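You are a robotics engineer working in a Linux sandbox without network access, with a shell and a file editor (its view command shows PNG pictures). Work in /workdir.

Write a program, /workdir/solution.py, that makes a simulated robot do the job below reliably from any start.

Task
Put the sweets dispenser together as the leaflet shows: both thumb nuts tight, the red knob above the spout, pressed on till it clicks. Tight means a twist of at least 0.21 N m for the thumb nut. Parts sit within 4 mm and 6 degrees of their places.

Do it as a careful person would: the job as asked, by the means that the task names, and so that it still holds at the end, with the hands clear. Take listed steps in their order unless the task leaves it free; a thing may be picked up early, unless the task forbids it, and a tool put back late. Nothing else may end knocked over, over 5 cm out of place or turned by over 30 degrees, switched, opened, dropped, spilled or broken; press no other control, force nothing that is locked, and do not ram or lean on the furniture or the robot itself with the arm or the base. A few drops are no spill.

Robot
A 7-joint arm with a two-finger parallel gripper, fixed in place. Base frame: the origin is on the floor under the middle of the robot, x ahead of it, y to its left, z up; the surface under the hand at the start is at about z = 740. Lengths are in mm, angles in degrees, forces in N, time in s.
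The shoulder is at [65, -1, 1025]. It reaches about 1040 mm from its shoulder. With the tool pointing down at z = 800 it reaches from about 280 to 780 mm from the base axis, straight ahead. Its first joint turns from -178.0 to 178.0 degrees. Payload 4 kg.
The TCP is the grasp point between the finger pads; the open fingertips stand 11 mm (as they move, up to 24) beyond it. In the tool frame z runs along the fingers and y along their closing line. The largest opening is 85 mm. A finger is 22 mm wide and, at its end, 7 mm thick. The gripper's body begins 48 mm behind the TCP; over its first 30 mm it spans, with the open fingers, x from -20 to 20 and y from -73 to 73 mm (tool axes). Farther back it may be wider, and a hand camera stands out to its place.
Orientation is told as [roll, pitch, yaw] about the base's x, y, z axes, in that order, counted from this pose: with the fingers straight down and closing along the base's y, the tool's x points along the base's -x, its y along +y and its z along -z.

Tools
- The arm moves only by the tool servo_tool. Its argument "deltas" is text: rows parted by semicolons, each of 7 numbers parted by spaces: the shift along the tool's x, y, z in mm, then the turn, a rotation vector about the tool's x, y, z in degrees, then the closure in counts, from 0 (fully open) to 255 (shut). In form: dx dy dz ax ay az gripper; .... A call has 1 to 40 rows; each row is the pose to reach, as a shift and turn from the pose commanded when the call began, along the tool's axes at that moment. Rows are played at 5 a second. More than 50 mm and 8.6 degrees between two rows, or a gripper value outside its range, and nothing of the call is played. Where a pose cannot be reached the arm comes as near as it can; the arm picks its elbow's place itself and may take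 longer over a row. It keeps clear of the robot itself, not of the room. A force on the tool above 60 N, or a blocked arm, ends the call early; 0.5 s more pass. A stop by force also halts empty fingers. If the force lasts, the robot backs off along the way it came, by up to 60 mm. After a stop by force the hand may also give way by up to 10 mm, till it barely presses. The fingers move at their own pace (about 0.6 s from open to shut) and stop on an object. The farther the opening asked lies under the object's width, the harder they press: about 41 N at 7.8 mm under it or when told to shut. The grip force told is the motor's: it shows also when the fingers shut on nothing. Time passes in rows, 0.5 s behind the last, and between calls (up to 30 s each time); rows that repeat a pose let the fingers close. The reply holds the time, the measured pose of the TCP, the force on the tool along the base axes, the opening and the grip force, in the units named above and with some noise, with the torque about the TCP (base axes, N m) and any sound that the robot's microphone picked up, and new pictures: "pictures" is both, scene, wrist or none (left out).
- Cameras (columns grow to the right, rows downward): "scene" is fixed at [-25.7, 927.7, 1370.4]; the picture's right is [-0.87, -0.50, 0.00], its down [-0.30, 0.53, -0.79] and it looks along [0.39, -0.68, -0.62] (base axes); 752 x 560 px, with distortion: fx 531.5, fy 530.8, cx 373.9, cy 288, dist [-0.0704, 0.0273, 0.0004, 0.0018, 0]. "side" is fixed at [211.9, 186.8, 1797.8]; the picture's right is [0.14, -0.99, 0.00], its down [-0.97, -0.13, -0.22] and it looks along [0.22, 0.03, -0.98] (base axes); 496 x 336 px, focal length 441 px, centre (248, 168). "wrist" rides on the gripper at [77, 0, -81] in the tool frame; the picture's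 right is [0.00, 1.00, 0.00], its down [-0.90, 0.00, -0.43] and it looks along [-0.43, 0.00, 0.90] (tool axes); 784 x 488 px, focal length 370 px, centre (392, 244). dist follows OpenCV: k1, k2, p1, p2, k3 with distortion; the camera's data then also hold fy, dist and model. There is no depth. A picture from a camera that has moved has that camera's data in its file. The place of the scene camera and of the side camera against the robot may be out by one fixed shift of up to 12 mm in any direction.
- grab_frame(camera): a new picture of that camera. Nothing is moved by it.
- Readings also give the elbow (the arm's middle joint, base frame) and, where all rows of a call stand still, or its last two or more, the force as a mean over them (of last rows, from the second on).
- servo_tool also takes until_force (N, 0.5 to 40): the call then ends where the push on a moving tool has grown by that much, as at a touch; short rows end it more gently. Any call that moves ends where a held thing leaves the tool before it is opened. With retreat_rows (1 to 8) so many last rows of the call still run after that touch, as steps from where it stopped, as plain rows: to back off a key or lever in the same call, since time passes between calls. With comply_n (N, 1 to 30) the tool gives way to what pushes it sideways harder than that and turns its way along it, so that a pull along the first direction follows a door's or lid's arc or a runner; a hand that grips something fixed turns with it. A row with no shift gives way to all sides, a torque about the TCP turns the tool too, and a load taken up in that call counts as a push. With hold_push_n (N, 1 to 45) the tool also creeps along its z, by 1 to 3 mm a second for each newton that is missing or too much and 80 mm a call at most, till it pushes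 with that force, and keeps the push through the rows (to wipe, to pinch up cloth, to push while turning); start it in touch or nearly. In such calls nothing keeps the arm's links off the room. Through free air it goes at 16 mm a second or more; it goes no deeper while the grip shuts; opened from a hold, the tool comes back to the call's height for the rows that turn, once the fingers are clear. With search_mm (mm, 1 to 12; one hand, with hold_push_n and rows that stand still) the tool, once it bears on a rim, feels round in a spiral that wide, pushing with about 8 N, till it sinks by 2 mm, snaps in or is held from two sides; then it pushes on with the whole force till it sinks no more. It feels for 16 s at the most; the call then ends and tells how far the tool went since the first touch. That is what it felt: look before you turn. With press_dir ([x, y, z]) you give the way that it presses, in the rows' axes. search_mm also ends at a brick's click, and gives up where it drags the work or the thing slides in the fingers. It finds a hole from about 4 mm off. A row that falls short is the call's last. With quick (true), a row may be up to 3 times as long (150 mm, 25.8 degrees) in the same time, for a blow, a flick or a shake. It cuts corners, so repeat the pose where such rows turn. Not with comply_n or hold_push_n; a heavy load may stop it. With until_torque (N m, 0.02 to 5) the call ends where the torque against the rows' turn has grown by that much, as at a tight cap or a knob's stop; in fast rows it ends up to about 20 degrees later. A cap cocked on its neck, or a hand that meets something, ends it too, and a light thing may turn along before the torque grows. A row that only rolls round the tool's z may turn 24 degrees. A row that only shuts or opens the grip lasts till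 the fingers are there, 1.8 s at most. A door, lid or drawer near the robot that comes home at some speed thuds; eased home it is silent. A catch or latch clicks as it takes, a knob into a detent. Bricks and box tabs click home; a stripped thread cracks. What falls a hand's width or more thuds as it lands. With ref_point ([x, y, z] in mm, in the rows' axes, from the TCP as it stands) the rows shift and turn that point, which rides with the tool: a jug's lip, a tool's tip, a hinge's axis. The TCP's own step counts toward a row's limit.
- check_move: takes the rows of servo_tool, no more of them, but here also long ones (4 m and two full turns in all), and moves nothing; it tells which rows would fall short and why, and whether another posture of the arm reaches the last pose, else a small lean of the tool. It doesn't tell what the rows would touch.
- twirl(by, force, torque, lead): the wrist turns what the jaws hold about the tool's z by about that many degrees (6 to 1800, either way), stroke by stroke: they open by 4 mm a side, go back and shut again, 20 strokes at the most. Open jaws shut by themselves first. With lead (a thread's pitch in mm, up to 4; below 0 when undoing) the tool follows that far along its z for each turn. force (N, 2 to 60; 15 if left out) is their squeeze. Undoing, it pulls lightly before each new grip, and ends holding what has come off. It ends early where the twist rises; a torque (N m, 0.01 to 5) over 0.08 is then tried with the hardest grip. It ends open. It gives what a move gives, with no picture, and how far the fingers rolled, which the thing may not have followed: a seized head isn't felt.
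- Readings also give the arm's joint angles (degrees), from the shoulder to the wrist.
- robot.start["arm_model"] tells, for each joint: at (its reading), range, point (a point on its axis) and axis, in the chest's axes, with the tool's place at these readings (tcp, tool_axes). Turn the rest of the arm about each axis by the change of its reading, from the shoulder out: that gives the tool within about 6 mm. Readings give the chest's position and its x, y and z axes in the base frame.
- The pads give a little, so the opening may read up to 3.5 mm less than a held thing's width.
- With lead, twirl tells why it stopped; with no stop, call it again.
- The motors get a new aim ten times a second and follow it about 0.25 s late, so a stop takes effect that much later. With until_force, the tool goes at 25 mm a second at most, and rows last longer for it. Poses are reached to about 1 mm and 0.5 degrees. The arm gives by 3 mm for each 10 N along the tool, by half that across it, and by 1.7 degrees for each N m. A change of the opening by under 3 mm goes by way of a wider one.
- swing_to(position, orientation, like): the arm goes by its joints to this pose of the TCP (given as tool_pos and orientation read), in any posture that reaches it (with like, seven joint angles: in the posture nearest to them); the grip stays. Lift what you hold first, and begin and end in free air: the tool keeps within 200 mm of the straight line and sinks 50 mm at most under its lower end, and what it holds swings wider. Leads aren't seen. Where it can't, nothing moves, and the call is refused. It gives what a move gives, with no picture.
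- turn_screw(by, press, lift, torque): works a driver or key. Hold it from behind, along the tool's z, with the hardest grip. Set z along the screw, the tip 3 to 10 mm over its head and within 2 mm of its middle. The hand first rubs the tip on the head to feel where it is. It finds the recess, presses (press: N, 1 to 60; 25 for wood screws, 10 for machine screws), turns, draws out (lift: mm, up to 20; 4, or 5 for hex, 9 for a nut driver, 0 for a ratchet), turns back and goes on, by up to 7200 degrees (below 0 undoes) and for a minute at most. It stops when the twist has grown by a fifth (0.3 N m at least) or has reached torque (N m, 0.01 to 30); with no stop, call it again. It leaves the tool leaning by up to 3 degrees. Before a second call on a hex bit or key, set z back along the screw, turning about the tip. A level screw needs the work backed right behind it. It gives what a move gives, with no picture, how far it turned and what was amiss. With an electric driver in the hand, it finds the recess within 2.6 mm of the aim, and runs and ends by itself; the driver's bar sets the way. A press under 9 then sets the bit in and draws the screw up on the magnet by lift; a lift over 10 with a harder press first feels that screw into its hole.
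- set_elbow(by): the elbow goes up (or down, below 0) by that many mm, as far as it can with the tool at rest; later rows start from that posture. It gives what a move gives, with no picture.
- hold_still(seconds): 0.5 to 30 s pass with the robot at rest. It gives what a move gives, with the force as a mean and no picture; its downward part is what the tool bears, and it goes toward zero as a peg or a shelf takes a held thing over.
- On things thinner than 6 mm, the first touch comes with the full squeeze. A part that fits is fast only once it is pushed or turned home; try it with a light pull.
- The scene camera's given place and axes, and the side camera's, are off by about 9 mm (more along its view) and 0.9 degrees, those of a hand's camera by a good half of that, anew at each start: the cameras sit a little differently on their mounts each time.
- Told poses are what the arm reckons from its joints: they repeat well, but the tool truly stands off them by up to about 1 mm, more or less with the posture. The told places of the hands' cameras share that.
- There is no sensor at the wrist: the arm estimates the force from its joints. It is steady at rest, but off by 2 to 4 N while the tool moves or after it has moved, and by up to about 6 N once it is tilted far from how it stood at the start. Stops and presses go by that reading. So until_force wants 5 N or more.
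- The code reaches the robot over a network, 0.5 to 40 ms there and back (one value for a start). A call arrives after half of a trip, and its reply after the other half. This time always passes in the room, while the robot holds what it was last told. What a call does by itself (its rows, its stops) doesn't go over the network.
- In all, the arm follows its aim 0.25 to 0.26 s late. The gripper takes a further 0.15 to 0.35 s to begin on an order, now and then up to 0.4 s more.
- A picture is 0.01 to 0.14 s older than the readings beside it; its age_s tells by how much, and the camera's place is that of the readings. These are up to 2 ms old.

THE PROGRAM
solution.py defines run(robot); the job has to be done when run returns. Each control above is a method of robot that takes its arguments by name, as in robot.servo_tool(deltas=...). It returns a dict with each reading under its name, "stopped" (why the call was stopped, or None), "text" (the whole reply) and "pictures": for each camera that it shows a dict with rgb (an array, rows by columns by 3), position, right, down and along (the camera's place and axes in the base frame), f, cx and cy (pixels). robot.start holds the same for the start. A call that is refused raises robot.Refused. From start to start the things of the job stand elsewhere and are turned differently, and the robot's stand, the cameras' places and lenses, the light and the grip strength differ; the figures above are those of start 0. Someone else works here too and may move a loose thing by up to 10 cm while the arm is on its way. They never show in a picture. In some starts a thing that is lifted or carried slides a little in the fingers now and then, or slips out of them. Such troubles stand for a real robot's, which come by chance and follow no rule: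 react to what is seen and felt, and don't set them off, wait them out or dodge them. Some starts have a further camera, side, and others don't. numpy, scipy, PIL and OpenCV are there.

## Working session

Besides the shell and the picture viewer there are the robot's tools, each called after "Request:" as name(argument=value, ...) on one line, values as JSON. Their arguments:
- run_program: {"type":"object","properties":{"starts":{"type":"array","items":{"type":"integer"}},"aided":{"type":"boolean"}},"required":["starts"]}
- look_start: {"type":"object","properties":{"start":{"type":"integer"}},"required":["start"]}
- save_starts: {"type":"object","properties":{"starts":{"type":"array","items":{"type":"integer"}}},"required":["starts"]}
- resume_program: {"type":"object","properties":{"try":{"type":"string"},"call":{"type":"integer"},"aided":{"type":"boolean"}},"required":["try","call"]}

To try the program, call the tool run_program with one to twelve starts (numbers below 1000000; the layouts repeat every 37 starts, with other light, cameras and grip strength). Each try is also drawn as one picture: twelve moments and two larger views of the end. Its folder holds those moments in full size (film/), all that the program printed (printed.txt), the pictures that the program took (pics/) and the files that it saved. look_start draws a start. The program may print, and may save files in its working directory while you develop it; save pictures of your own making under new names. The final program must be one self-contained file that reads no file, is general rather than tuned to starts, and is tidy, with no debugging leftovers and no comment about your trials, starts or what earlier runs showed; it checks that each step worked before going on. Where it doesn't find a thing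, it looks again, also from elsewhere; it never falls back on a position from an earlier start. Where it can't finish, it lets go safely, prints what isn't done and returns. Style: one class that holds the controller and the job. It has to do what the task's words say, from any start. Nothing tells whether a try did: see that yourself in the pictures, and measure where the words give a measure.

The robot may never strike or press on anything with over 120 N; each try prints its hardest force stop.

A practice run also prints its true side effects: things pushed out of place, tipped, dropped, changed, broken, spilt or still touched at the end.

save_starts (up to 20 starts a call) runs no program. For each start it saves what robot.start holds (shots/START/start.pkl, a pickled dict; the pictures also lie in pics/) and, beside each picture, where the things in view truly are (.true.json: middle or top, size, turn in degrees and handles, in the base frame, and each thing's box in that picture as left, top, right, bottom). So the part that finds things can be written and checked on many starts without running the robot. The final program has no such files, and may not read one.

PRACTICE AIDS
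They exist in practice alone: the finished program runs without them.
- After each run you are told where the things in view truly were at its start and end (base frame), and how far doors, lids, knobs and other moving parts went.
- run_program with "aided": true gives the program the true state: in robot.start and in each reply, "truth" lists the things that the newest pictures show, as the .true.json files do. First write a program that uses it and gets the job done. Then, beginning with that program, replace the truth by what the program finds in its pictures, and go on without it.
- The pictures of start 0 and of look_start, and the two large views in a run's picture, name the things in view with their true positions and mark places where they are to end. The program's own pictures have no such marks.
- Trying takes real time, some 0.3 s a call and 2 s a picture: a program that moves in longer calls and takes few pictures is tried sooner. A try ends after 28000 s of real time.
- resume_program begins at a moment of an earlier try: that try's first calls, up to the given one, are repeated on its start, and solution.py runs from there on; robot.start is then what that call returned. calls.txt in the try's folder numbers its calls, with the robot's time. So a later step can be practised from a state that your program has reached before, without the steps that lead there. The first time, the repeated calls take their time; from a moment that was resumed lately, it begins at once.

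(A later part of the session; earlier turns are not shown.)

```bash
cd /workdir/dev; cat src/p2.py src/p4.py src/p4b.py
```

```text
# ---------------------------------------------------------------- pictures

def project(view, points):
    seen = apply(inv(view.camera), points)
    return seen[..., :2] / np.maximum(seen[..., 2:], 1) * view.focal + view.centre


def sample(image, pixels):
    """The image's values at the pixels; zero outside the image."""
    grid = pixels.reshape(len(pixels), -1, 2).astype(np.float32)
    values = cv2.remap(image, grid, None, cv2.INTER_LINEAR)
    return values.reshape(pixels.shape[:-1] + image.shape[2:])


def visible(view, model, frame, screens=(), border=6):
    """The indices of the model's edge points that the view shows; screens are (shape, pose)."""
    eye = view.camera[:3, 3]
    own_eye, points = apply(inv(frame), eye), apply(frame, model.points)
    rays, pixels = unit(own_eye - model.points), project(view, points)
    shown = ((rays * model.left).sum(1) * (rays * model.right).sum(1) <= 0)
    shown &= np.abs((rays * model.along).sum(1)) < 0.95
    shown &= (points - eye) @ view.camera[:3, 2] > 20
    shown &= ((pixels > border) & (pixels < np.array(view.image.shape[1::-1]) - border)).all(1)
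    index = np.flatnonzero(shown)
    for other, place in [(model, frame), *screens]:
        points = apply(inv(place) @ frame, model.points[index] + 0.4 * model.out[index])
        index = index[~hidden(other.opaque, points, apply(inv(place), eye))]
    return index


def match(view, points, along, reach):
    """Look for an edge within reach pixels across each edge point.

    Gives the offsets in pixels, their weights, and how each offset changes as its point moves.
    """
    pixels = project(view, points)
    tangent = unit(project(view, points + 0.1 * along) - pixels)
    normal = tangent[:, ::-1] * [1, -1]
    steps = np.arange(-reach - 1.5, reach + 1.6, 0.5)
    track = pixels[:, None] + steps[:, None] * normal[:, None]
    profile = sum(sample(view.image, track + k * tangent[:, None]) for k in (-1.5, 0, 1.5)) / 3
    slope, steps = norm(profile[:, 2:] - profile[:, :-2], axis=2), steps[2:-2]
    before, here, after = slope[:, :-2], slope[:, 1:-1], slope[:, 2:]
    merit = ((here >= before) & (here > after)) * np.minimum(here, 30)
    merit *= np.exp(-0.5 * (steps / (0.6 * reach)) ** 2)
    best = np.arange(len(points)), merit.argmax(1)
    a, b, c = before[best], here[best], after[best]
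    weight = np.clip((b - 3) / 12, 0, 1) * (merit[best] > 0)
    offset = np.where(weight > 0, steps[best[1]] + (a - c) / np.minimum(a - 2 * b + c, -1e-6) / 4, 0)
    seen, normal = apply(inv(view.camera), points), normal * view.focal
    change = np.c_[normal, -(normal * seen[:, :2]).sum(1) / seen[:, 2]] / seen[:, 2:]
    return offset, weight, change @ view.camera[:3, :3].T


def robust_step(rows, offsets, weights, scale, spread, done):
    """The least-squares step that outliers do not sway; spread and done describe the prior."""
    step = np.zeros(len(spread))
    for _ in range(5):
        weighted = rows.T * weights / (1 + ((offsets - rows @ step) / scale) ** 2) / (2 * scale) ** 2
        step = np.linalg.solve(weighted @ rows + np.diag(spread ** -2.0),
                               weighted @ offsets - done / spread ** 2)
    return step



def silhouette(view, model, frame, grow=4):
    """Where the model covers the picture, grown by some pixels."""
    mask = np.zeros(view.image.shape[:2], np.uint8)
    for solid in model.solids:
        pixels = project(view, apply(frame, solid)).clip(-9000, 9000).round().astype(np.int32)
        cv2.fillConvexPoly(mask, cv2.convexHull(pixels), 1)
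    return cv2.dilate(mask, np.ones((2 * grow + 1, 2 * grow + 1), np.uint8)) > 0


def colours(image):
    """How much each pixel is red, yellow, blue, the table top's green, or any other thing."""
    logs = np.log(cv2.GaussianBlur(image, (0, 0), 0.8) + 25)
    tint = logs[..., ::2] - logs[..., 1:2]      # red and blue against green
    bright = logs[..., 1] > math.log(95)
    greenest = bright & (tint[..., 0] < np.percentile(tint[bright][:, 0], 10))
    tint -= np.median(tint[greenest], axis=0)
    grey = np.float32([0.16, 0.08])             # as seen from the table's tint
    pale, off = [tint @ axis / (grey @ grey) for axis in (grey, grey[::-1] * [1, -1])]
    slope = np.hypot(*[cv2.Sobel(logs.mean(2), cv2.CV_32F, *axis) for axis in ((1, 0), (0, 1))]) / 8
    count, patches = cv2.connectedComponents(np.uint8((pale < 0.75) & (np.abs(off) < 0.45)
                                                      & (slope < 0.025)), connectivity=4)
    sure = np.bincount(patches[bright & (pale < 0.25)], minlength=count)
    top = np.uint8((sure > np.maximum(150, 0.15 * np.bincount(patches.ravel())))[patches] & (patches > 0))
    green = np.exp(logs[..., 1] - np.median(logs[greenest][:, 1])) * (1 - pale)     # less the sheen
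    doubt = (pale > 0.3) & (green < 0.62)       # a shadow, or a white wall that the table tints
    maps = {'any': np.maximum(1 - cv2.dilate(top, np.ones((3, 3), np.uint8)), 0.6 * doubt),
            'green': top * (pale < 0.35)}
    hue = np.degrees(np.arctan2(tint[..., 1] - grey[1], tint[..., 0] - grey[0]))
    for name, middle, width in (('red', -26, 36), ('yellow', -84, 22), ('blue', 135, 30)):
        maps[name] = (norm(tint - grey, axis=2) - 0.12) * 8 * (np.abs(hue - middle) < width)
    return {name: np.float32(values.clip(0, 1)) for name, values in maps.items()}


def from_above(view, image, height, cell):
    """The image laid out on a level plane; rows go along x, columns along y, from -REACH on."""
    grid = np.array([[0, cell, -REACH], [cell, 0, -REACH], [0, 0, height], [0, 0, 1]])
    lens = np.vstack([np.c_[np.diag(view.focal), view.centre], Z])
    return cv2.warpPerspective(image, lens @ inv(view.camera)[:3] @ grid, (int(2 * REACH / cell),) * 2,
                               flags=cv2.INTER_NEAREST | cv2.WARP_INVERSE_MAP)


def footprint(model, axes, cell):
    """A pattern that counts the cells under the model for it, and those round them against it."""
    margin, half = max(2, round(model.radius / 8 / cell)), math.ceil(model.radius / cell)
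    mask = np.zeros((2 * (half + margin) + 1,) * 2, np.uint8)
    for solid in model.solids:
        corners = (solid - model.middle) @ axes[1::-1].T / cell + half + margin
        cv2.fillConvexPoly(mask, cv2.convexHull(np.int32(corners * 16)), 1, shift=4)
    whole = cv2.morphologyEx(mask, cv2.MORPH_CLOSE, np.ones((3, 3), np.uint8))
    cv2.fillPoly(whole, cv2.findContours(whole, cv2.RETR_EXTERNAL, cv2.CHAIN_APPROX_SIMPLE)[0], 1)
    ring = cv2.dilate(whole, np.ones((2 * margin + 1,) * 2, np.uint8)) - whole
    return np.float32(mask / mask.sum() - ring / ring.sum())


def outline_height(model, frame):
    """The height at which the posed model's outline, seen from above, is widest."""
    rim = apply(frame, model.rim)
    spans = norm(rim[:, :2] - rim[:, :2].mean(0), axis=1)
    return rim[spans > spans.max() - 1.5, 2].max()


def footprint_matches(chart, cell, model, rest):
    """Scores and poses at which the footprint of a model that rests so suits the chart."""
    margin = np.ones((int(model.radius / cell),) * 2, np.uint8)
    left, top, width, height = cv2.boundingRect(cv2.dilate(np.uint8(chart > 0.25), margin))
    for yaw in range(0, 360, 10 if model.radius < 100 else 3) if width else []:
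        frame = turn(yaw * Z) @ rest
        scores = cv2.filter2D(chart[top:top + height, left:left + width], -1,
                              footprint(model, frame[:3, :3], cell), borderType=cv2.BORDER_CONSTANT)
        for _ in range(3):
            _, score, _, spot = cv2.minMaxLoc(scores)
            cv2.circle(scores, spot, int(model.radius / cell), -1, -1)
            place = np.array([spot[1] + top, spot[0] + left]) * cell - REACH
            yield score, shifted(frame, np.r_[place - apply(frame, model.middle)[:2], 0])


def head_up(frame, views):
    """A fallen ticket's pose, turned if need be so that the red band of its print is at its top."""
    redness = [sum((sample(view.image, project(view, apply(frame, band))) @ [1, -1, 0]).sum()
                   for view in views)
               for band in (np.linspace([-28, 0, z], [28, 0, z], 15) for z in (45, 5))]
    return frame if redness[0] > redness[1] else frame @ pose(50 * Z, rot(180 * Y))


def distinct(thing, matches, count):
    """The best of the scored poses that are not nearly the same as a better one."""
    kept = []
    for score, frame in sorted(matches, key=lambda entry: -entry[0]):
        if score < 0.2 or len(kept) == count:
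            break
        if not any(shift < thing.shape.radius / 2 and angle < 35
                   for shift, angle in (mismatch(thing, frame, other) for _, other in kept)):
            kept.append((score, frame))
    return kept
    # ------------------------------------------------------------ seeing

    def look(self):
        """A new picture of the wrist camera."""
        picture = self.robot.grab_frame(camera='wrist')['pictures']['wrist']
        axes = Rotation.from_matrix(np.c_[picture['right'], picture['down'], picture['along']])
        told = pose(picture['position'], axes.as_matrix())
        self.bias += (told @ inv(CAMERA) - self.tool)[:3, 3]
        self.note(self.reply)
        image = picture['rgb'].astype(np.float32)
        image = cv2.GaussianBlur(image * (130 / np.median(image.mean(2))), (0, 0), 0.7)
        return Record(told=told, camera=told @ self.mount, image=image, tool=self.tool, hand=self.hand(),
                      focal=np.array([picture['f'], picture.get('fy', picture['f'])]),
                      centre=np.array([picture['cx'], picture['cy']]) - 0.5)

    def screens(self, view, thing):
        """What may hide a thing in a view."""
        near = [(t.shape, t.pose) for t in self.placed(thing) if t.name != 'leaflet']
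        if self.held and self.held is not thing:
            near.append((self.held.shape, view.tool @ self.hold))
        return [(view.hand, view.tool)] + near

    def fit(self, thing, frame, views, spread, reaches=(6, 4, 3, 2, 2), pivot=None, axes=np.eye(3)):
        """Fit the thing's edges to the views, from a pose that is off by about spread.

        spread holds shifts and turns about the pivot, along the axes; six more values let the
        camera's mount be fitted too.  Gives the pose and the share of edges found.
        """
        model, spread = thing.shape, np.maximum(spread, 1e-3)
        done, pivot = np.zeros(len(spread)), frame[:3, 3] if pivot is None else pivot
        for reach in reaches:
            rows, offsets, weights, trust = [], [], [], []
            for view in views:
                view.camera = view.told @ self.mount
                index = visible(view, model, frame, self.screens(view, thing))
                if len(index) < 8:
                    continue
                points = apply(frame, model.points[index])
                offset, weight, change = match(view, points, model.along[index] @ frame[:3, :3].T, reach)
                rows.append(np.hstack([np.c_[change @ a, np.radians(np.cross(points - p, change)) @ a]
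                                       for p, a in ((pivot, axes),
                                                    (view.camera[:3, 3], -view.told[:3, :3]))]))
                offsets.append(offset)
                weights.append(weight)
                trust += [min(1, 40 / len(index))] * len(index)     # a view's errors go together
            if not rows:
                return frame, 0.0
            rows, offsets, weights = np.vstack(rows), np.hstack(offsets), np.hstack(weights)
            step = robust_step(rows[:, :len(spread)], offsets, weights * trust, reach / 4, spread, done)
            done += step
            frame = pose(pivot + axes @ step[:3], rot(axes @ step[3:6])) @ pose(-pivot) @ frame
            pivot = pivot + axes @ step[:3]
            if len(step) > 6:
                self.mount = shifted(self.mount, step[6:9], step[9:])
        close = np.abs(offsets) < np.maximum(1.2, 0.5 * norm(rows[:, :3], axis=1))
        return frame, np.sum(close & (weights > 0.2)) / (len(offsets) + 6)

    def viewpoint(self, target, distance, yaw, tilt):
        """The tool pose from which the camera sees the target; it looks straight down at tilt 25."""
        axes = rot(yaw * Z) @ rot(tilt * Y) @ DOWN
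        return pose(target - axes @ apply(CAMERA, distance * Z), axes)

    def look_at(self, target, distance, spin, tilt):
        """A view of the target from about there, the camera spun so far from the far side."""
        for spun, more, farther in product((0, -20, 20), (0, 10, -10, 20, -20), (0, 50, 120)):
            tool = self.viewpoint(target, distance + farther, bearing(target) + 180 + spin + spun,
                                  tilt + more)
            if self.attainable(tool):
                self.travel(tool)
                return [self.overview()]
        return []

    def calibrate(self):
        """Fit the stand and the camera's mount together, from views all round the stand."""
        stand, views, share = self.things['stand'], [], 0
        for spin, tilt in ((-130, 0), (-90, 20), (-45, -5), (0, 10), (45, 25), (90, -10), (130, 10)):
            views += self.look_at(apply(stand.pose, [0, -35, 50]), 290, spin, tilt)
        views.sort(key=lambda view: abs(wrap(lean_and_yaw(view.tool)[1] - 180
                                             - bearing(stand.pose[:3, 3]))))
        spread = [8, 8, 1.5, 0.1, 0.1, 3, 6, 6, 10, 0.7, 0.7, 0.7]
        for count in range(1, len(views) + 1):
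            stand.pose, share = self.fit(stand, stand.pose, views[:count], spread[:6 * min(count, 2)],
                                         (16, 12, 8, 6, 4, 3, 2, 2))
        if share < 0.65 or len(views) < 4:
            raise RuntimeError('the stand is not where it was')
        return views

    # ------------------------------------------------------------ finding

    def overview(self):
        """Look, sort the picture's colours, and add the table top in it to the known one."""
        view = self.look()
        view.colours = colours(view.image)
        seen = np.uint8(from_above(view, view.colours['green'], TABLE, 10))
        self.table |= cv2.morphologyEx(seen, cv2.MORPH_OPEN, np.ones((3, 3), np.uint8))
        if np.count_nonzero(self.table) < 100:
            raise RuntimeError('the table is not in view')
        outline = cv2.approxPolyDP(cv2.convexHull(cv2.findNonZero(self.table)), 2, True)
        hull = ConvexHull(outline[:, 0, ::-1] * 10.0 - REACH)
        lengths = norm(np.diff(hull.points[hull.simplices], axis=1)[:, 0], axis=1)
        self.edges = hull.equations
        self.walls = self.edges[(self.edges[:, 2] < -180) & (lengths > 70)]
        return view

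    def survey(self, radius=600, tilt=25, spacing=28):
        """Pictures from high above, all along the table, without leaving it."""
        self.rise(1120)
        views, spots = [], {side: rot(side * Z) @ [radius, 0, TABLE] for side in range(-120, 125, 4)}
        while True:
            tools = {side: self.viewpoint(spot, 540, side + 180, tilt) for side, spot in spots.items()
                     if self.wall_room(spot[None])[0] > 170 and self.off_table(spot) < 30}
            sides = sorted(tools, key=lambda side: abs(side - bearing(self.tool[:3, 3])))
            side = next((s for s in sides if self.attainable(tools[s])), None)
            if side is None:
                return views
            self.travel(tools[side])
            views.append(self.overview())
            spots = {s: spot for s, spot in spots.items() if abs(s - side) >= spacing}

    def chart(self, thing, views, height, cell):
        """A map of the places that the views show as covered, some in the thing's colour."""
        alike = [t for t in self.placed(thing)
                 if thing.colour in ('any', t.colour) or t.name in ('leaflet', 'ticket')]
        corners, sums = cv2.convexHull(cv2.findNonZero(self.table))[:, 0, ::-1] * 10.0 - REACH, 0
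        for view in views:
            view.camera = view.told @ self.mount
            shown = ~np.any([silhouette(view, view.hand, view.tool, 10)]
                            + [silhouette(view, t.shape, t.pose, 2) for t in alike], 0)
            layers = np.dstack([view.colours['any'], view.colours[thing.colour], shown])
            layers = from_above(view, layers * shown[..., None], height, cell)
            eye = view.camera[:3, 3]            # only what is seen against the table counts
            table = eye[:2] + (corners - eye[:2]) * (eye[2] - height) / (eye[2] - TABLE)
            sums = sums + layers * cv2.fillConvexPoly(np.zeros(layers.shape, np.uint8),
                                                      np.int32((table[:, ::-1] + REACH) / cell), (1, 1, 1))
        covered, coloured = np.moveaxis(sums[..., :2] / np.maximum(sums[..., 2:], 1), 2, 0)
        return np.float32(covered ** 2 * np.minimum(1, 2 * coloured) + 0.2 * (sums[..., 2] == 0))

    def best_views(self, thing, frame, views):
        """The four views that show most of the posed thing."""
        return sorted(views, key=lambda view: -len(visible(view, thing.shape, frame,
                                                           self.screens(view, thing)))
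                      / apart(view.camera, frame)[0])[:4]

    def gap(self, thing, frame):
        """The room between the posed thing and the others."""
        return min(room(thing.shape, frame, t.shape, t.pose) for t in self.placed(thing))

    def fit_fallen(self, thing, frame, views, spread, reaches):
        """Fit a thing that may lie at any slant; it counts less if it floats or is sunk in."""
        frame, share = self.fit(thing, frame, views, spread, reaches, apply(frame, thing.shape.middle))
        gap = min(apply(frame, thing.shape.rim)[:, 2].min() - TABLE, self.gap(thing, frame))
        return frame, share - 0.3 * (abs(gap) > 3.5)

    def match_askew(self, thing, frame, views):
        """The best match about the pose for a thing that leans on another: its merit and its pose."""
        best, middle = (0, frame), pose(thing.shape.middle)
        views, cube = self.best_views(thing, frame, views), Rotation.create_group('O').as_matrix()
        for spins in (Rotation.random(100, self.chance).as_matrix(), cube,
                      rot(self.chance.normal(0, 15, (24, 3))), cube):
            for start in [best[1] @ middle @ pose(axes=spin) @ inv(middle) for spin in spins]:
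                frame, share = self.fit_fallen(thing, start, views, [8, 8, 8, 15, 15, 15],
                                               (20, 14, 10, 6, 4, 2, 2))
                best = max(best, (share + 0.2, frame), key=first)
        return best

    def match_on_table(self, thing, views, rests):
        """The best match for a thing that lies in one of the ways: its merit and its pose."""
        model, best = thing.shape, (0, None)
        cell = max(2.5, model.radius / 25)
        for rest in rests:
            chart = self.chart(thing, views, outline_height(model, rest), cell)
            for score, frame in distinct(thing, footprint_matches(chart, cell, model, rest), 8):
                if thing.name == 'leaflet' and frame[:2, 1] @ frame[:2, 3] < 0:
                    continue                    # it faces the robot
                near = self.best_views(thing, frame, views)
                frame, share = self.fit(thing, frame, near, [10, 10, 0, 0, 0, 8], WIDE)
                if thing.fell:
                    frame, share = self.fit_fallen(thing, frame, near, [3, 3, 4, 5, 5, 5], WIDE[1:])
                best = max(best, (share + score / 2, frame), key=first)
        return best

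    def find(self, thing, views):
        """Search the views for a thing; gives the merit of the match, or 0 if there is none."""
        if thing.name == 'ticket' and self.find_in_rest(thing, self.things['rest'], views):
            return 1
        if thing.fell:                          # it may lie any way up, also on the stand's plate
            rests = [shifted(rest, lift * Z) for rest in thing.rests for lift in (0, 11)]
        else:
            rests = [] if thing.name == 'ticket' else [thing.usual]
        merit, frame = self.match_on_table(thing, views, rests)
        if thing.fell and 0 < merit < 1.05 and self.gap(thing, frame) < 15:
            merit, frame = max((merit, frame), self.match_askew(thing, frame, views), key=first)
        if merit < (0.6 if thing.name == 'stand' else 0.75):
            return 0
        thing.pose = head_up(frame, views) if thing.name == 'ticket' else frame
        return merit

    def find_in_rest(self, ticket, rest, views):
        """The ticket leans in the slot of its rest; till it has been out, they are looked for as one."""
        known, merit = (ticket.pose, rest.pose), 1
        if not ticket.fell:
            ticket.pose = rest.pose = None
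            merit, rest.pose = self.match_on_table(self.things['rest with ticket'], views, [rest.usual])
        if merit > 0.75:
            frames = [rest.pose @ turn(yaw * Z) @ LEANING for yaw in (0, 180)]
            near = self.best_views(ticket, frames[0], views)
            spread = np.multiply([2, 0.7, 0.3, 2, 0, 1], 1 + 2 * ticket.fell)
            ticket.pose, share = max((self.fit(ticket, f, near, spread, WIDE, axes=rest.pose[:3, :3])
                                      for f in frames), key=itemgetter(1))
            if share > 0.4 + 0.2 * ticket.fell:
                return True
        ticket.pose, rest.pose = known
        return False

    def search(self, things, views):
        """Find the things in the views or, failing that, in new ones from other places."""
        for count, (radius, tilt) in enumerate(SURVEYS):
            if count:
                views = views[-8:] + self.survey(radius, tilt)
            things = [thing for thing in things if not self.find(thing, views)]
            if not things:
                return
        raise LookupError('the %s is nowhere to be seen' % things[0].name)

    def take_stock(self):
        """Find the leaflet and the stand, calibrate the camera, and find the loose things."""
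        views = [self.overview(), *self.survey()]
        self.search([self.things['leaflet'], self.things['stand']], views)
        views += self.calibrate()
        self.find(self.things['leaflet'], views)
        self.search(self.loose(), views)
        left, right = self.things['left nut'], self.things['right nut']
        if (left.pose - right.pose)[:3, 3] @ self.things['stand'].pose[:3, 0] > 0:
            left.pose, right.pose = right.pose, left.pose       # each stud gets the nearer nut

    def loose(self):
        """The parts that are not yet in place, those first that are easiest to tell."""
        return sorted((t for t in self.things.values() if t.grips and not t.done),
                      key=lambda t: (t.colour == 'any', t.name == 'housing', -t.shape.radius))

    def close_views(self, target, count):
        places = ((320, 0, 25), (260, 45, 0), (260, -60, 0))
        return [view for place in places[:count] for view in self.look_at(target, *place)]

    def views_round(self, target):
        """Slanting views from close by, which show what way round a fallen part lies."""
        return [view for spin in (-135, -45, 45, 135) for view in self.look_at(target, 190, spin, -15)]

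    def find_at_seat(self, thing):
        """Look whether a part is at or near its seat, straight or askew."""
        seat = self.seat(thing)
        views = self.close_views(apply(seat, thing.shape.middle), 3)
        if views:
            self.follow_stand(views, thing)
        starts = [thing.pose, seat, shifted(seat, 5 * seat[:3, 2]), seat @ thing.turns[1]]
        frame, share = max((self.fit(thing, f, views, [4, 4, 4, 6, 6, 6], WIDE) for f in starts),
                           key=itemgetter(1))
        if share > 0.55:
            thing.pose = frame
        return share > 0.55

    def examine(self, thing):
        """Look from close by where a part should be; gives the merit of the match and the pose."""
        target = np.r_[apply(thing.pose, thing.shape.middle)[:2], TABLE + 15]
        views = self.close_views(target, 2 + thing.fell)
        merit = self.find(thing, views)
        if merit and thing.fell:
            views += self.views_round(apply(thing.pose, thing.shape.middle))
            merit = max(merit, self.find(thing, views))
        return merit, thing.pose

    def locate(self, thing):
        """Find a part afresh; if it has gone or is in doubt, search the whole table for it."""
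        if thing.fell and norm((thing.pose - self.seat(thing))[:2, 3]) < 50 and self.find_at_seat(thing):
            return
        best = self.examine(thing)
        for radius, tilt in SURVEYS if best[0] < 0.75 + 0.2 * thing.fell else ():
            views = self.survey(radius, tilt)
            if thing.name in [other.name for other in self.loose() if self.find(other, views)]:
                best = max(best, self.examine(thing), key=first)
            if best[0]:
                break
        if not best[0]:
            raise LookupError('the %s is nowhere to be seen' % thing.name)
        thing.pose = best[1]
```

```bash
cd /workdir/dev; cat src/p3.py
```

```text
class Assembler:
    """The controller of the arm and the job that it does."""

    def __init__(self, robot):
        self.robot = robot
        self.chance = np.random.default_rng(0)
        self.closure = 0
        self.clicked = False        # whether the knob was last heard to snap on, not to pop off
        self.bias = np.zeros(3)     # what the camera's told place adds to the tool's told place
        self.note(robot.start)
        model, chest = robot.start['arm_model'], np.array(robot.start['chest axes']).T
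        self.limits = np.array(model['range'])
        self.home = Record(joints=np.array(model['at']), tool=self.tool,
                           axes=unit(np.array(model['axis']) @ chest.T),
                           points=np.array(model['point']) @ chest.T + robot.start['chest position'])
        points = self.home.points
        self.shoulder = np.r_[points[0, :2], points[1, 2]]
        self.upper_arm, self.forearm = norm(points[3] - points[1]), norm(points[5] - points[3])
        self.hand_length = norm(self.tool[:3, 3] - points[5])
        self.mount = np.eye(4)      # the wrist camera's true pose in its told frame
        self.things = catalogue()
        self.table = np.zeros((260, 260), np.uint8)     # the cells of 10 mm seen to be table top
        self.edges = np.zeros((0, 3))                   # the lines round these cells
        self.walls = np.zeros((0, 3))                   # those that the arm must stay within
        self.stand_lost = False
        self.held = None            # the thing in the fingers
        self.hold = None            # its pose in the tool frame
        self.grip = Record(width=OPEN)
        self.least = 0.0            # the opening under which the fingers are empty
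        self.strength = 0.0         # the force of their hardest grip

    # ------------------------------------------------------------ kinematics

    def forward(self, joints):
        """For rows of joint angles: the tool's places and axes, the joints' axes and places."""
        count = len(joints)
        axes, shift = np.tile(np.eye(3), (count, 1, 1)), np.zeros((count, 3))
        hinges, places = np.zeros((2, count, 7, 3))
        for i, (axis, point) in enumerate(zip(self.home.axes, self.home.points)):
            hinges[:, i], places[:, i] = axes @ axis, axes @ point + shift
            axes = axes @ rot((joints[:, i, None] - self.home.joints[i]) * axis)
            shift = places[:, i] - axes @ point
        return axes @ self.home.tool[:3, 3] + shift, axes @ self.home.tool[:3, :3], hinges, places

    def stretch(self, tool):
        """The vector from the shoulder to the wrist."""
        return tool[:3, 3] - self.hand_length * tool[:3, 2] - self.shoulder

    def posture(self, tool):
        """The cost and the joint angles of the best posture for a tool pose; inf if it has none."""
        a, b, stretch = self.upper_arm, self.forearm, self.stretch(tool)
        length = norm(stretch)
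        if not 245 < length < a + b - 4:
            return math.inf, None
        swivels = np.array([0, -20, 20, -40, 40, -60, 60])
        ahead, swivel = stretch / length, np.radians(swivels)[:, None]
        up, rise = unit(Z - ahead * ahead[2]), math.acos((a * a + length ** 2 - b * b) / (2 * a * length))
        upper = math.cos(rise) * ahead + math.sin(rise) * (np.cos(swivel) * up
                                                           + np.sin(swivel) * np.cross(ahead, up))
        fore = (stretch - a * upper) / b
        hinge = unit(np.cross(upper, fore))

        def euler(m):
            angles = np.degrees(np.c_[np.arctan2(m[:, 1, 2], m[:, 0, 2]),
                                      np.arccos(np.clip(m[:, 2, 2], -1, 1)),
                                      np.arctan2(m[:, 2, 1], -m[:, 2, 0])])
            return angles, angles * [1, -1, 1] + [180, 0, 180]

        shoulder = euler(np.stack([np.cross(hinge, upper), hinge, upper], 2))
        wrist = euler(np.stack([np.cross(hinge, fore), hinge, fore], 1) @ tool[:3, :3] @ rot(180 * Z))
        elbow = np.degrees(np.arccos((upper * fore).sum(1)))
        joints = wrap(np.vstack([np.c_[s * [1, 1, -1], elbow, w * [-1, 1, -1]]
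                                 for s in shoulder for w in wrist]))
        for _ in range(5):
            place, axes, hinges, places = self.forward(joints)
            error = np.c_[(tool[:3, 3] - place) / 300,
                          np.radians(rotvec(tool[:3, :3] @ axes.transpose(0, 2, 1)))]
            rates = np.concatenate([np.cross(hinges, place[:, None] - places) / 300, hinges], 2)
            damped = rates.transpose(0, 2, 1) @ rates + 1e-4 * np.eye(6)
            joints = wrap(joints + np.degrees(rates @ np.linalg.solve(damped, error[..., None]))[..., 0])
        play = np.minimum(joints - self.limits[:, 0], self.limits[:, 1] - joints)
        cost = (np.tile(np.abs(swivels), 4) + (np.maximum(0, 25 - play) ** 2).sum(1) / 10
                + 0.3 * np.abs(joints[:, 4]) + 0.2 * np.abs(joints[:, 2]) + 0.05 * np.abs(joints[:, 6]))
        gap = self.arm_room(places)
        cost += 0.6 * np.maximum(0, 70 - gap)
        cost[(play.min(1) < 4) | (norm(error, axis=1) > 0.01) | (gap < 5)] = math.inf
        return cost.min(), joints[cost.argmin()]

    def within_reach(self, tool, longest):
        """The pose, moved level towards or away from the shoulder as far as the arm needs."""
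        stretch = self.stretch(tool)
        span = [math.sqrt(max(length ** 2 - stretch[2] ** 2, 200 ** 2)) for length in (260, longest)]
        flat = stretch * [1, 1, 0]
        return shifted(tool, unit(flat) * np.clip(norm(flat), *span) - flat)

    # ------------------------------------------------------------ plain moves

    def note(self, reply):
        self.reply = reply
        sounds = str(reply.pop('heard', ''))
        self.clicked = 'pop' not in sounds and (self.clicked or 'snap' in sounds)
        axes = Rotation.from_euler('xyz', reply['orientation'], degrees=True).as_matrix()
        self.tool = pose(reply['tool_pos'] + self.bias, axes @ DOWN)
        self.joints = np.array(reply['joint angles'], float)
        self.opening = float(np.clip(reply['gripper_width'], 0, OPEN))
        return reply

    def rows(self, poses, closures=None):
        """The text of the rows that go through the poses; their turn may run on past 180."""
        lines, turned = [], np.zeros(3)
        for tool, closure in zip(poses, closures or [self.closure] * len(poses)):
            step = inv(self.tool) @ tool
            vector = rotvec(step[:3, :3])
            turned = min(vector, vector - 360 * unit(vector), key=lambda v: norm(v - turned))
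            lines.append('%.2f %.2f %.2f %.3f %.3f %.3f %d' % (*step[:3, 3], *turned, closure))
        return '; '.join(lines)

    def check(self, reply):
        """Note a move's reply, and see that what was held is still there; True if it ran to its end."""
        self.note(reply)
        if self.held and ('left the tool' in reply['text'] or self.opening < self.least):
            thing, self.held = self.held, None
            thing.pose, thing.fell = self.tool @ self.hold, True
            raise RuntimeError('the %s slipped out of the fingers' % thing.name)
        return not reply['stopped'] and 'out of reach' not in reply['text']

    def play(self, poses, closures=None, **options):
        return self.check(self.robot.servo_tool(deltas=self.rows(poses, closures), **options))

    def follow(self, path):
        """Go through the poses in free air; True if the last one was reached."""
        poses = [p for a, b in zip([self.tool, *path], path) for p in between(a, b)]
        for done in range(0, len(poses), 18):
            part = poses[done:done + 18]
            if not self.play(between(self.tool, part[0]) + part[1:] + part[-1:]):
                return False
        return True

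    def move(self, tool, exact=False):
        """Go straight to the pose; with exact, take out what error is left."""
        done = self.follow([tool])
        for _ in range(3 * (done and exact)):
            shift, angle = apart(self.tool, tool)
            if shift < 0.2 and angle < 0.12:
                break
            self.play([tool] * 2)
        return done

    def feel(self, tool, force=7, step=2.0):
        """Go slowly towards the pose till something is touched; True if nothing was."""
        while True:
            poses = between(self.tool, tool, step, 2)
            if not self.play(poses[:40], until_force=force):
                return False
            if len(poses) <= 40:
                return True

    def fingers(self, opening):
        self.closure = round(255 * (1 - min(opening, OPEN) / OPEN))
        self.play([self.tool] * 3)

    # ------------------------------------------------------------ moves that keep clear

    def hand(self, opening=None):
        return hand_shape(round(self.opening if opening is None else opening))

    def placed(self, *but):
        """The things whose poses are known, without the held one and those named."""
        names = [thing.name for thing in (self.held, *but) if thing]
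        return [t for t in self.things.values() if t.pose is not None and t.name not in names]

    def wall_room(self, points):
        return -(points[:, :2] @ self.walls[:, :2].T + self.walls[:, 2]).max(1, initial=-math.inf)

    def off_table(self, spot):
        return (self.edges @ [*spot[:2], 1]).max()

    def arm_room(self, places):
        """For rows of the joints' places: the room that the upper arm and the forearm have."""
        points = np.vstack([np.linspace(places[:, i], places[:, i + 2], 7) for i in (1, 3)])
        points = points.reshape(-1, 3)
        gaps = [norm(points[:, :2] - MAST, axis=1) - 30, self.wall_room(points) - 35,
                points[:, 2] - TABLE - 40]
        gaps += [outside(t.shape.whole, apply(inv(t.pose), points)) for t in self.placed()
                 if t.name in ('leaflet', 'stand', 'hopper')]
        return np.min(gaps, 0).reshape(-1, len(places)).min(0) - 50

    def room_for(self, model, frame, things):
        """The room between a posed model and the table, what lies round it, and the things."""
        rim = apply(frame, model.rim)
        poles = [norm(rim[:, :2] - pole, axis=1).min() - 50 for pole in (MAST, self.shoulder[:2])]
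        return min(rim[:, 2].min() - TABLE, self.wall_room(rim).min(), *poles,
                   *(room(model, frame, t.shape, t.pose) for t in things))

    def room_at(self, tool):
        """The room that the hand and what it holds have at a tool pose."""
        movers = [(self.hand(), tool)]
        if self.held:
            movers.append((self.held.shape, tool @ self.hold))
        return min(self.room_for(model, frame, self.placed()) for model, frame in movers)

    def attainable(self, tool):
        """Whether the arm can hold a pose at ease, with plenty of room round the hand."""
        return self.posture(tool)[0] < 90 and self.room_at(tool) > 35

    def route(self, goal, joints, height):
        """A way up to the height, round the base, and down to the goal."""
        ends = []
        for tool, wrist in ((self.tool, self.joints[6]), (goal, joints[6])):
            (lean, yaw), side = lean_and_yaw(tool), bearing(tool[:3, 3] - self.shoulder)
            ends.append(np.r_[side, norm((tool[:3, 3] - self.shoulder)[:2]), max(height, tool[2, 3]),
                              wrist + wrap(yaw - side - 180 - wrist), rot(-side * Z) @ lean])
        a, b = ends
        span = np.abs(b - a) * [max(a[1], b[1]) / 57, 1, 1, 5, 5, 5, 5]
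        level_way = np.linspace(a, b, 2 + int(norm(span) / 35))
        rise, fall = [np.linspace(end, np.r_[end[:2], tool[2, 3], end[3:]],
                                  1 + math.ceil((end[2] - tool[2, 3]) / 35))[1:]
                      for end, tool in ((a, self.tool), (b, goal))]
        longest = max(715, norm(self.stretch(self.tool)), norm(self.stretch(goal)))
        path = []
        for side, radius, z, spin, *lean in [*rise[::-1], *level_way, *fall][1:-1]:
            axes = rot(side * Z) @ rot(lean) @ rot((spin + 180) * Z) @ DOWN
            place = self.shoulder * [1, 1, 0] + rot(side * Z) @ [radius, 0, z]
            path.append(self.within_reach(pose(place, axes), longest))
        return path + [goal]

    def clear(self, path, ends, margin=30):
        """Whether the poses keep the margin; less will do near ends, (pose, room), that have less."""
        return all(self.room_at(tool) >= min(margin, *(gap - 3 + 0.15 * apart(tool, end)[0]
                                                       for end, gap in ends)) for tool in path)

    def cruising_height(self, goal):
        """A height that clears the loose things, wherever someone may have put them."""
        if norm((goal - self.tool)[:2, 3]) < 50:
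            return TABLE
        tops = [apply(t.pose, t.shape.rim)[:, 2].max() for t in self.placed() if t.grips and not t.done]
        hang = apply(self.hold, self.held.shape.rim)[:, 2].max() if self.held else 0
        return max(tops, default=TABLE) + 15 + max(hang, 25)

    def playable(self, path):
        """Whether the arm, choosing its elbow's place itself, gets along the path."""
        thinned = path[::-math.ceil(len(path) / 40)][::-1]
        return 'would fall short' not in self.robot.check_move(deltas=self.rows(thinned))

    def travel(self, goal, onward=()):
        """Go to the goal without touching anything, in a posture that also reaches onward.

        Rows, in which the arm picks its posture, serve as long as that need not change much.
        """
        cost, joints = self.posture(goal)
        if cost == math.inf:
            raise RuntimeError('a pose is out of reach')
        alike = norm((joints - self.joints)[[2, 4, 5]]) < 90
        for by_rows in (alike, not alike) * 2:
            height, earlier = self.cruising_height(goal), self.reply
            if by_rows:
                ends = [(tool, self.room_at(tool)) for tool in (self.tool, goal)]
                routes = (self.route(goal, joints, z) for z in np.arange(height, 1300, 25))
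                path = next((path for path in routes if self.clear(path, ends)), None)
                arrived = path and self.playable(path + list(onward)) and self.follow(path)
            else:
                way = self.joint_route(joints, height)
                arrived = way and all(self.swing(step) for step in way) and self.move(goal)
            if arrived:
                return
            if self.reply is not earlier and self.reply['stopped']:
                raise RuntimeError('the move was stopped: %s' % self.reply['stopped'])
        raise RuntimeError('there is no free way for the arm')

    def rise(self, height):
        self.move(self.within_reach(shifted(self.tool, max(0, height - self.tool[2, 3]) * Z), 720))

    def postures(self, joints):
        """For rows of joint angles: the tool's poses, and the room that the arm has."""
        places, axes, _, points = self.forward(np.array(joints))
        return [pose(*frame) for frame in zip(places, axes)], self.arm_room(points)

    def joint_route(self, last, height):
        """Joint angles along a free way to the last ones, clear of things under the height."""
        tools, gaps = self.postures([self.joints, last])
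        ends, least = [(tool, self.room_at(tool)) for tool in tools], min(10, gaps.min() - 3)

        def advance(a, b):
            """The farthest angles on the straight line from a to b that can be reached freely."""
            line = np.linspace(a, b, 2 + int(norm(b - a) / 3))[1:]
            for joints, tool, gap in zip(line, *self.postures(line)):
                low = tool[2, 3] < height and all(norm((tool - end)[:2, 3]) > 80 for end in tools)
                if low or gap < least or not self.clear([tool], ends, 25):
                    break
                a = joints
            return a

        way = connect(self.joints, last, self.limits + [8, -8], advance, self.chance)
        for pull, i in product((1, 0.5, 0.25) * 2, range(1, len(way) - 1)):     # pull it taut
            corner = way[i] + pull * ((way[i - 1] + way[i + 1]) / 2 - way[i])
            if all(np.allclose(advance(corner, other), other) for other in way[i - 1:i + 2:2]):
                way[i] = corner
        return [joints for a, b in zip(way, way[1:])
                for joints in np.linspace(a, b, 2 + int(norm(b - a) / 50))[1:]]

    def swing(self, joints):
        tool = self.postures([joints])[0][0]
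        angles = Rotation.from_matrix(tool[:3, :3] @ DOWN).as_euler('xyz', degrees=True)
        try:
            reply = self.robot.swing_to(position=tool[:3, 3].tolist(), orientation=angles.tolist(),
                                        like=joints.tolist())
        except self.robot.Refused:
            return False
        return self.check(reply)
```

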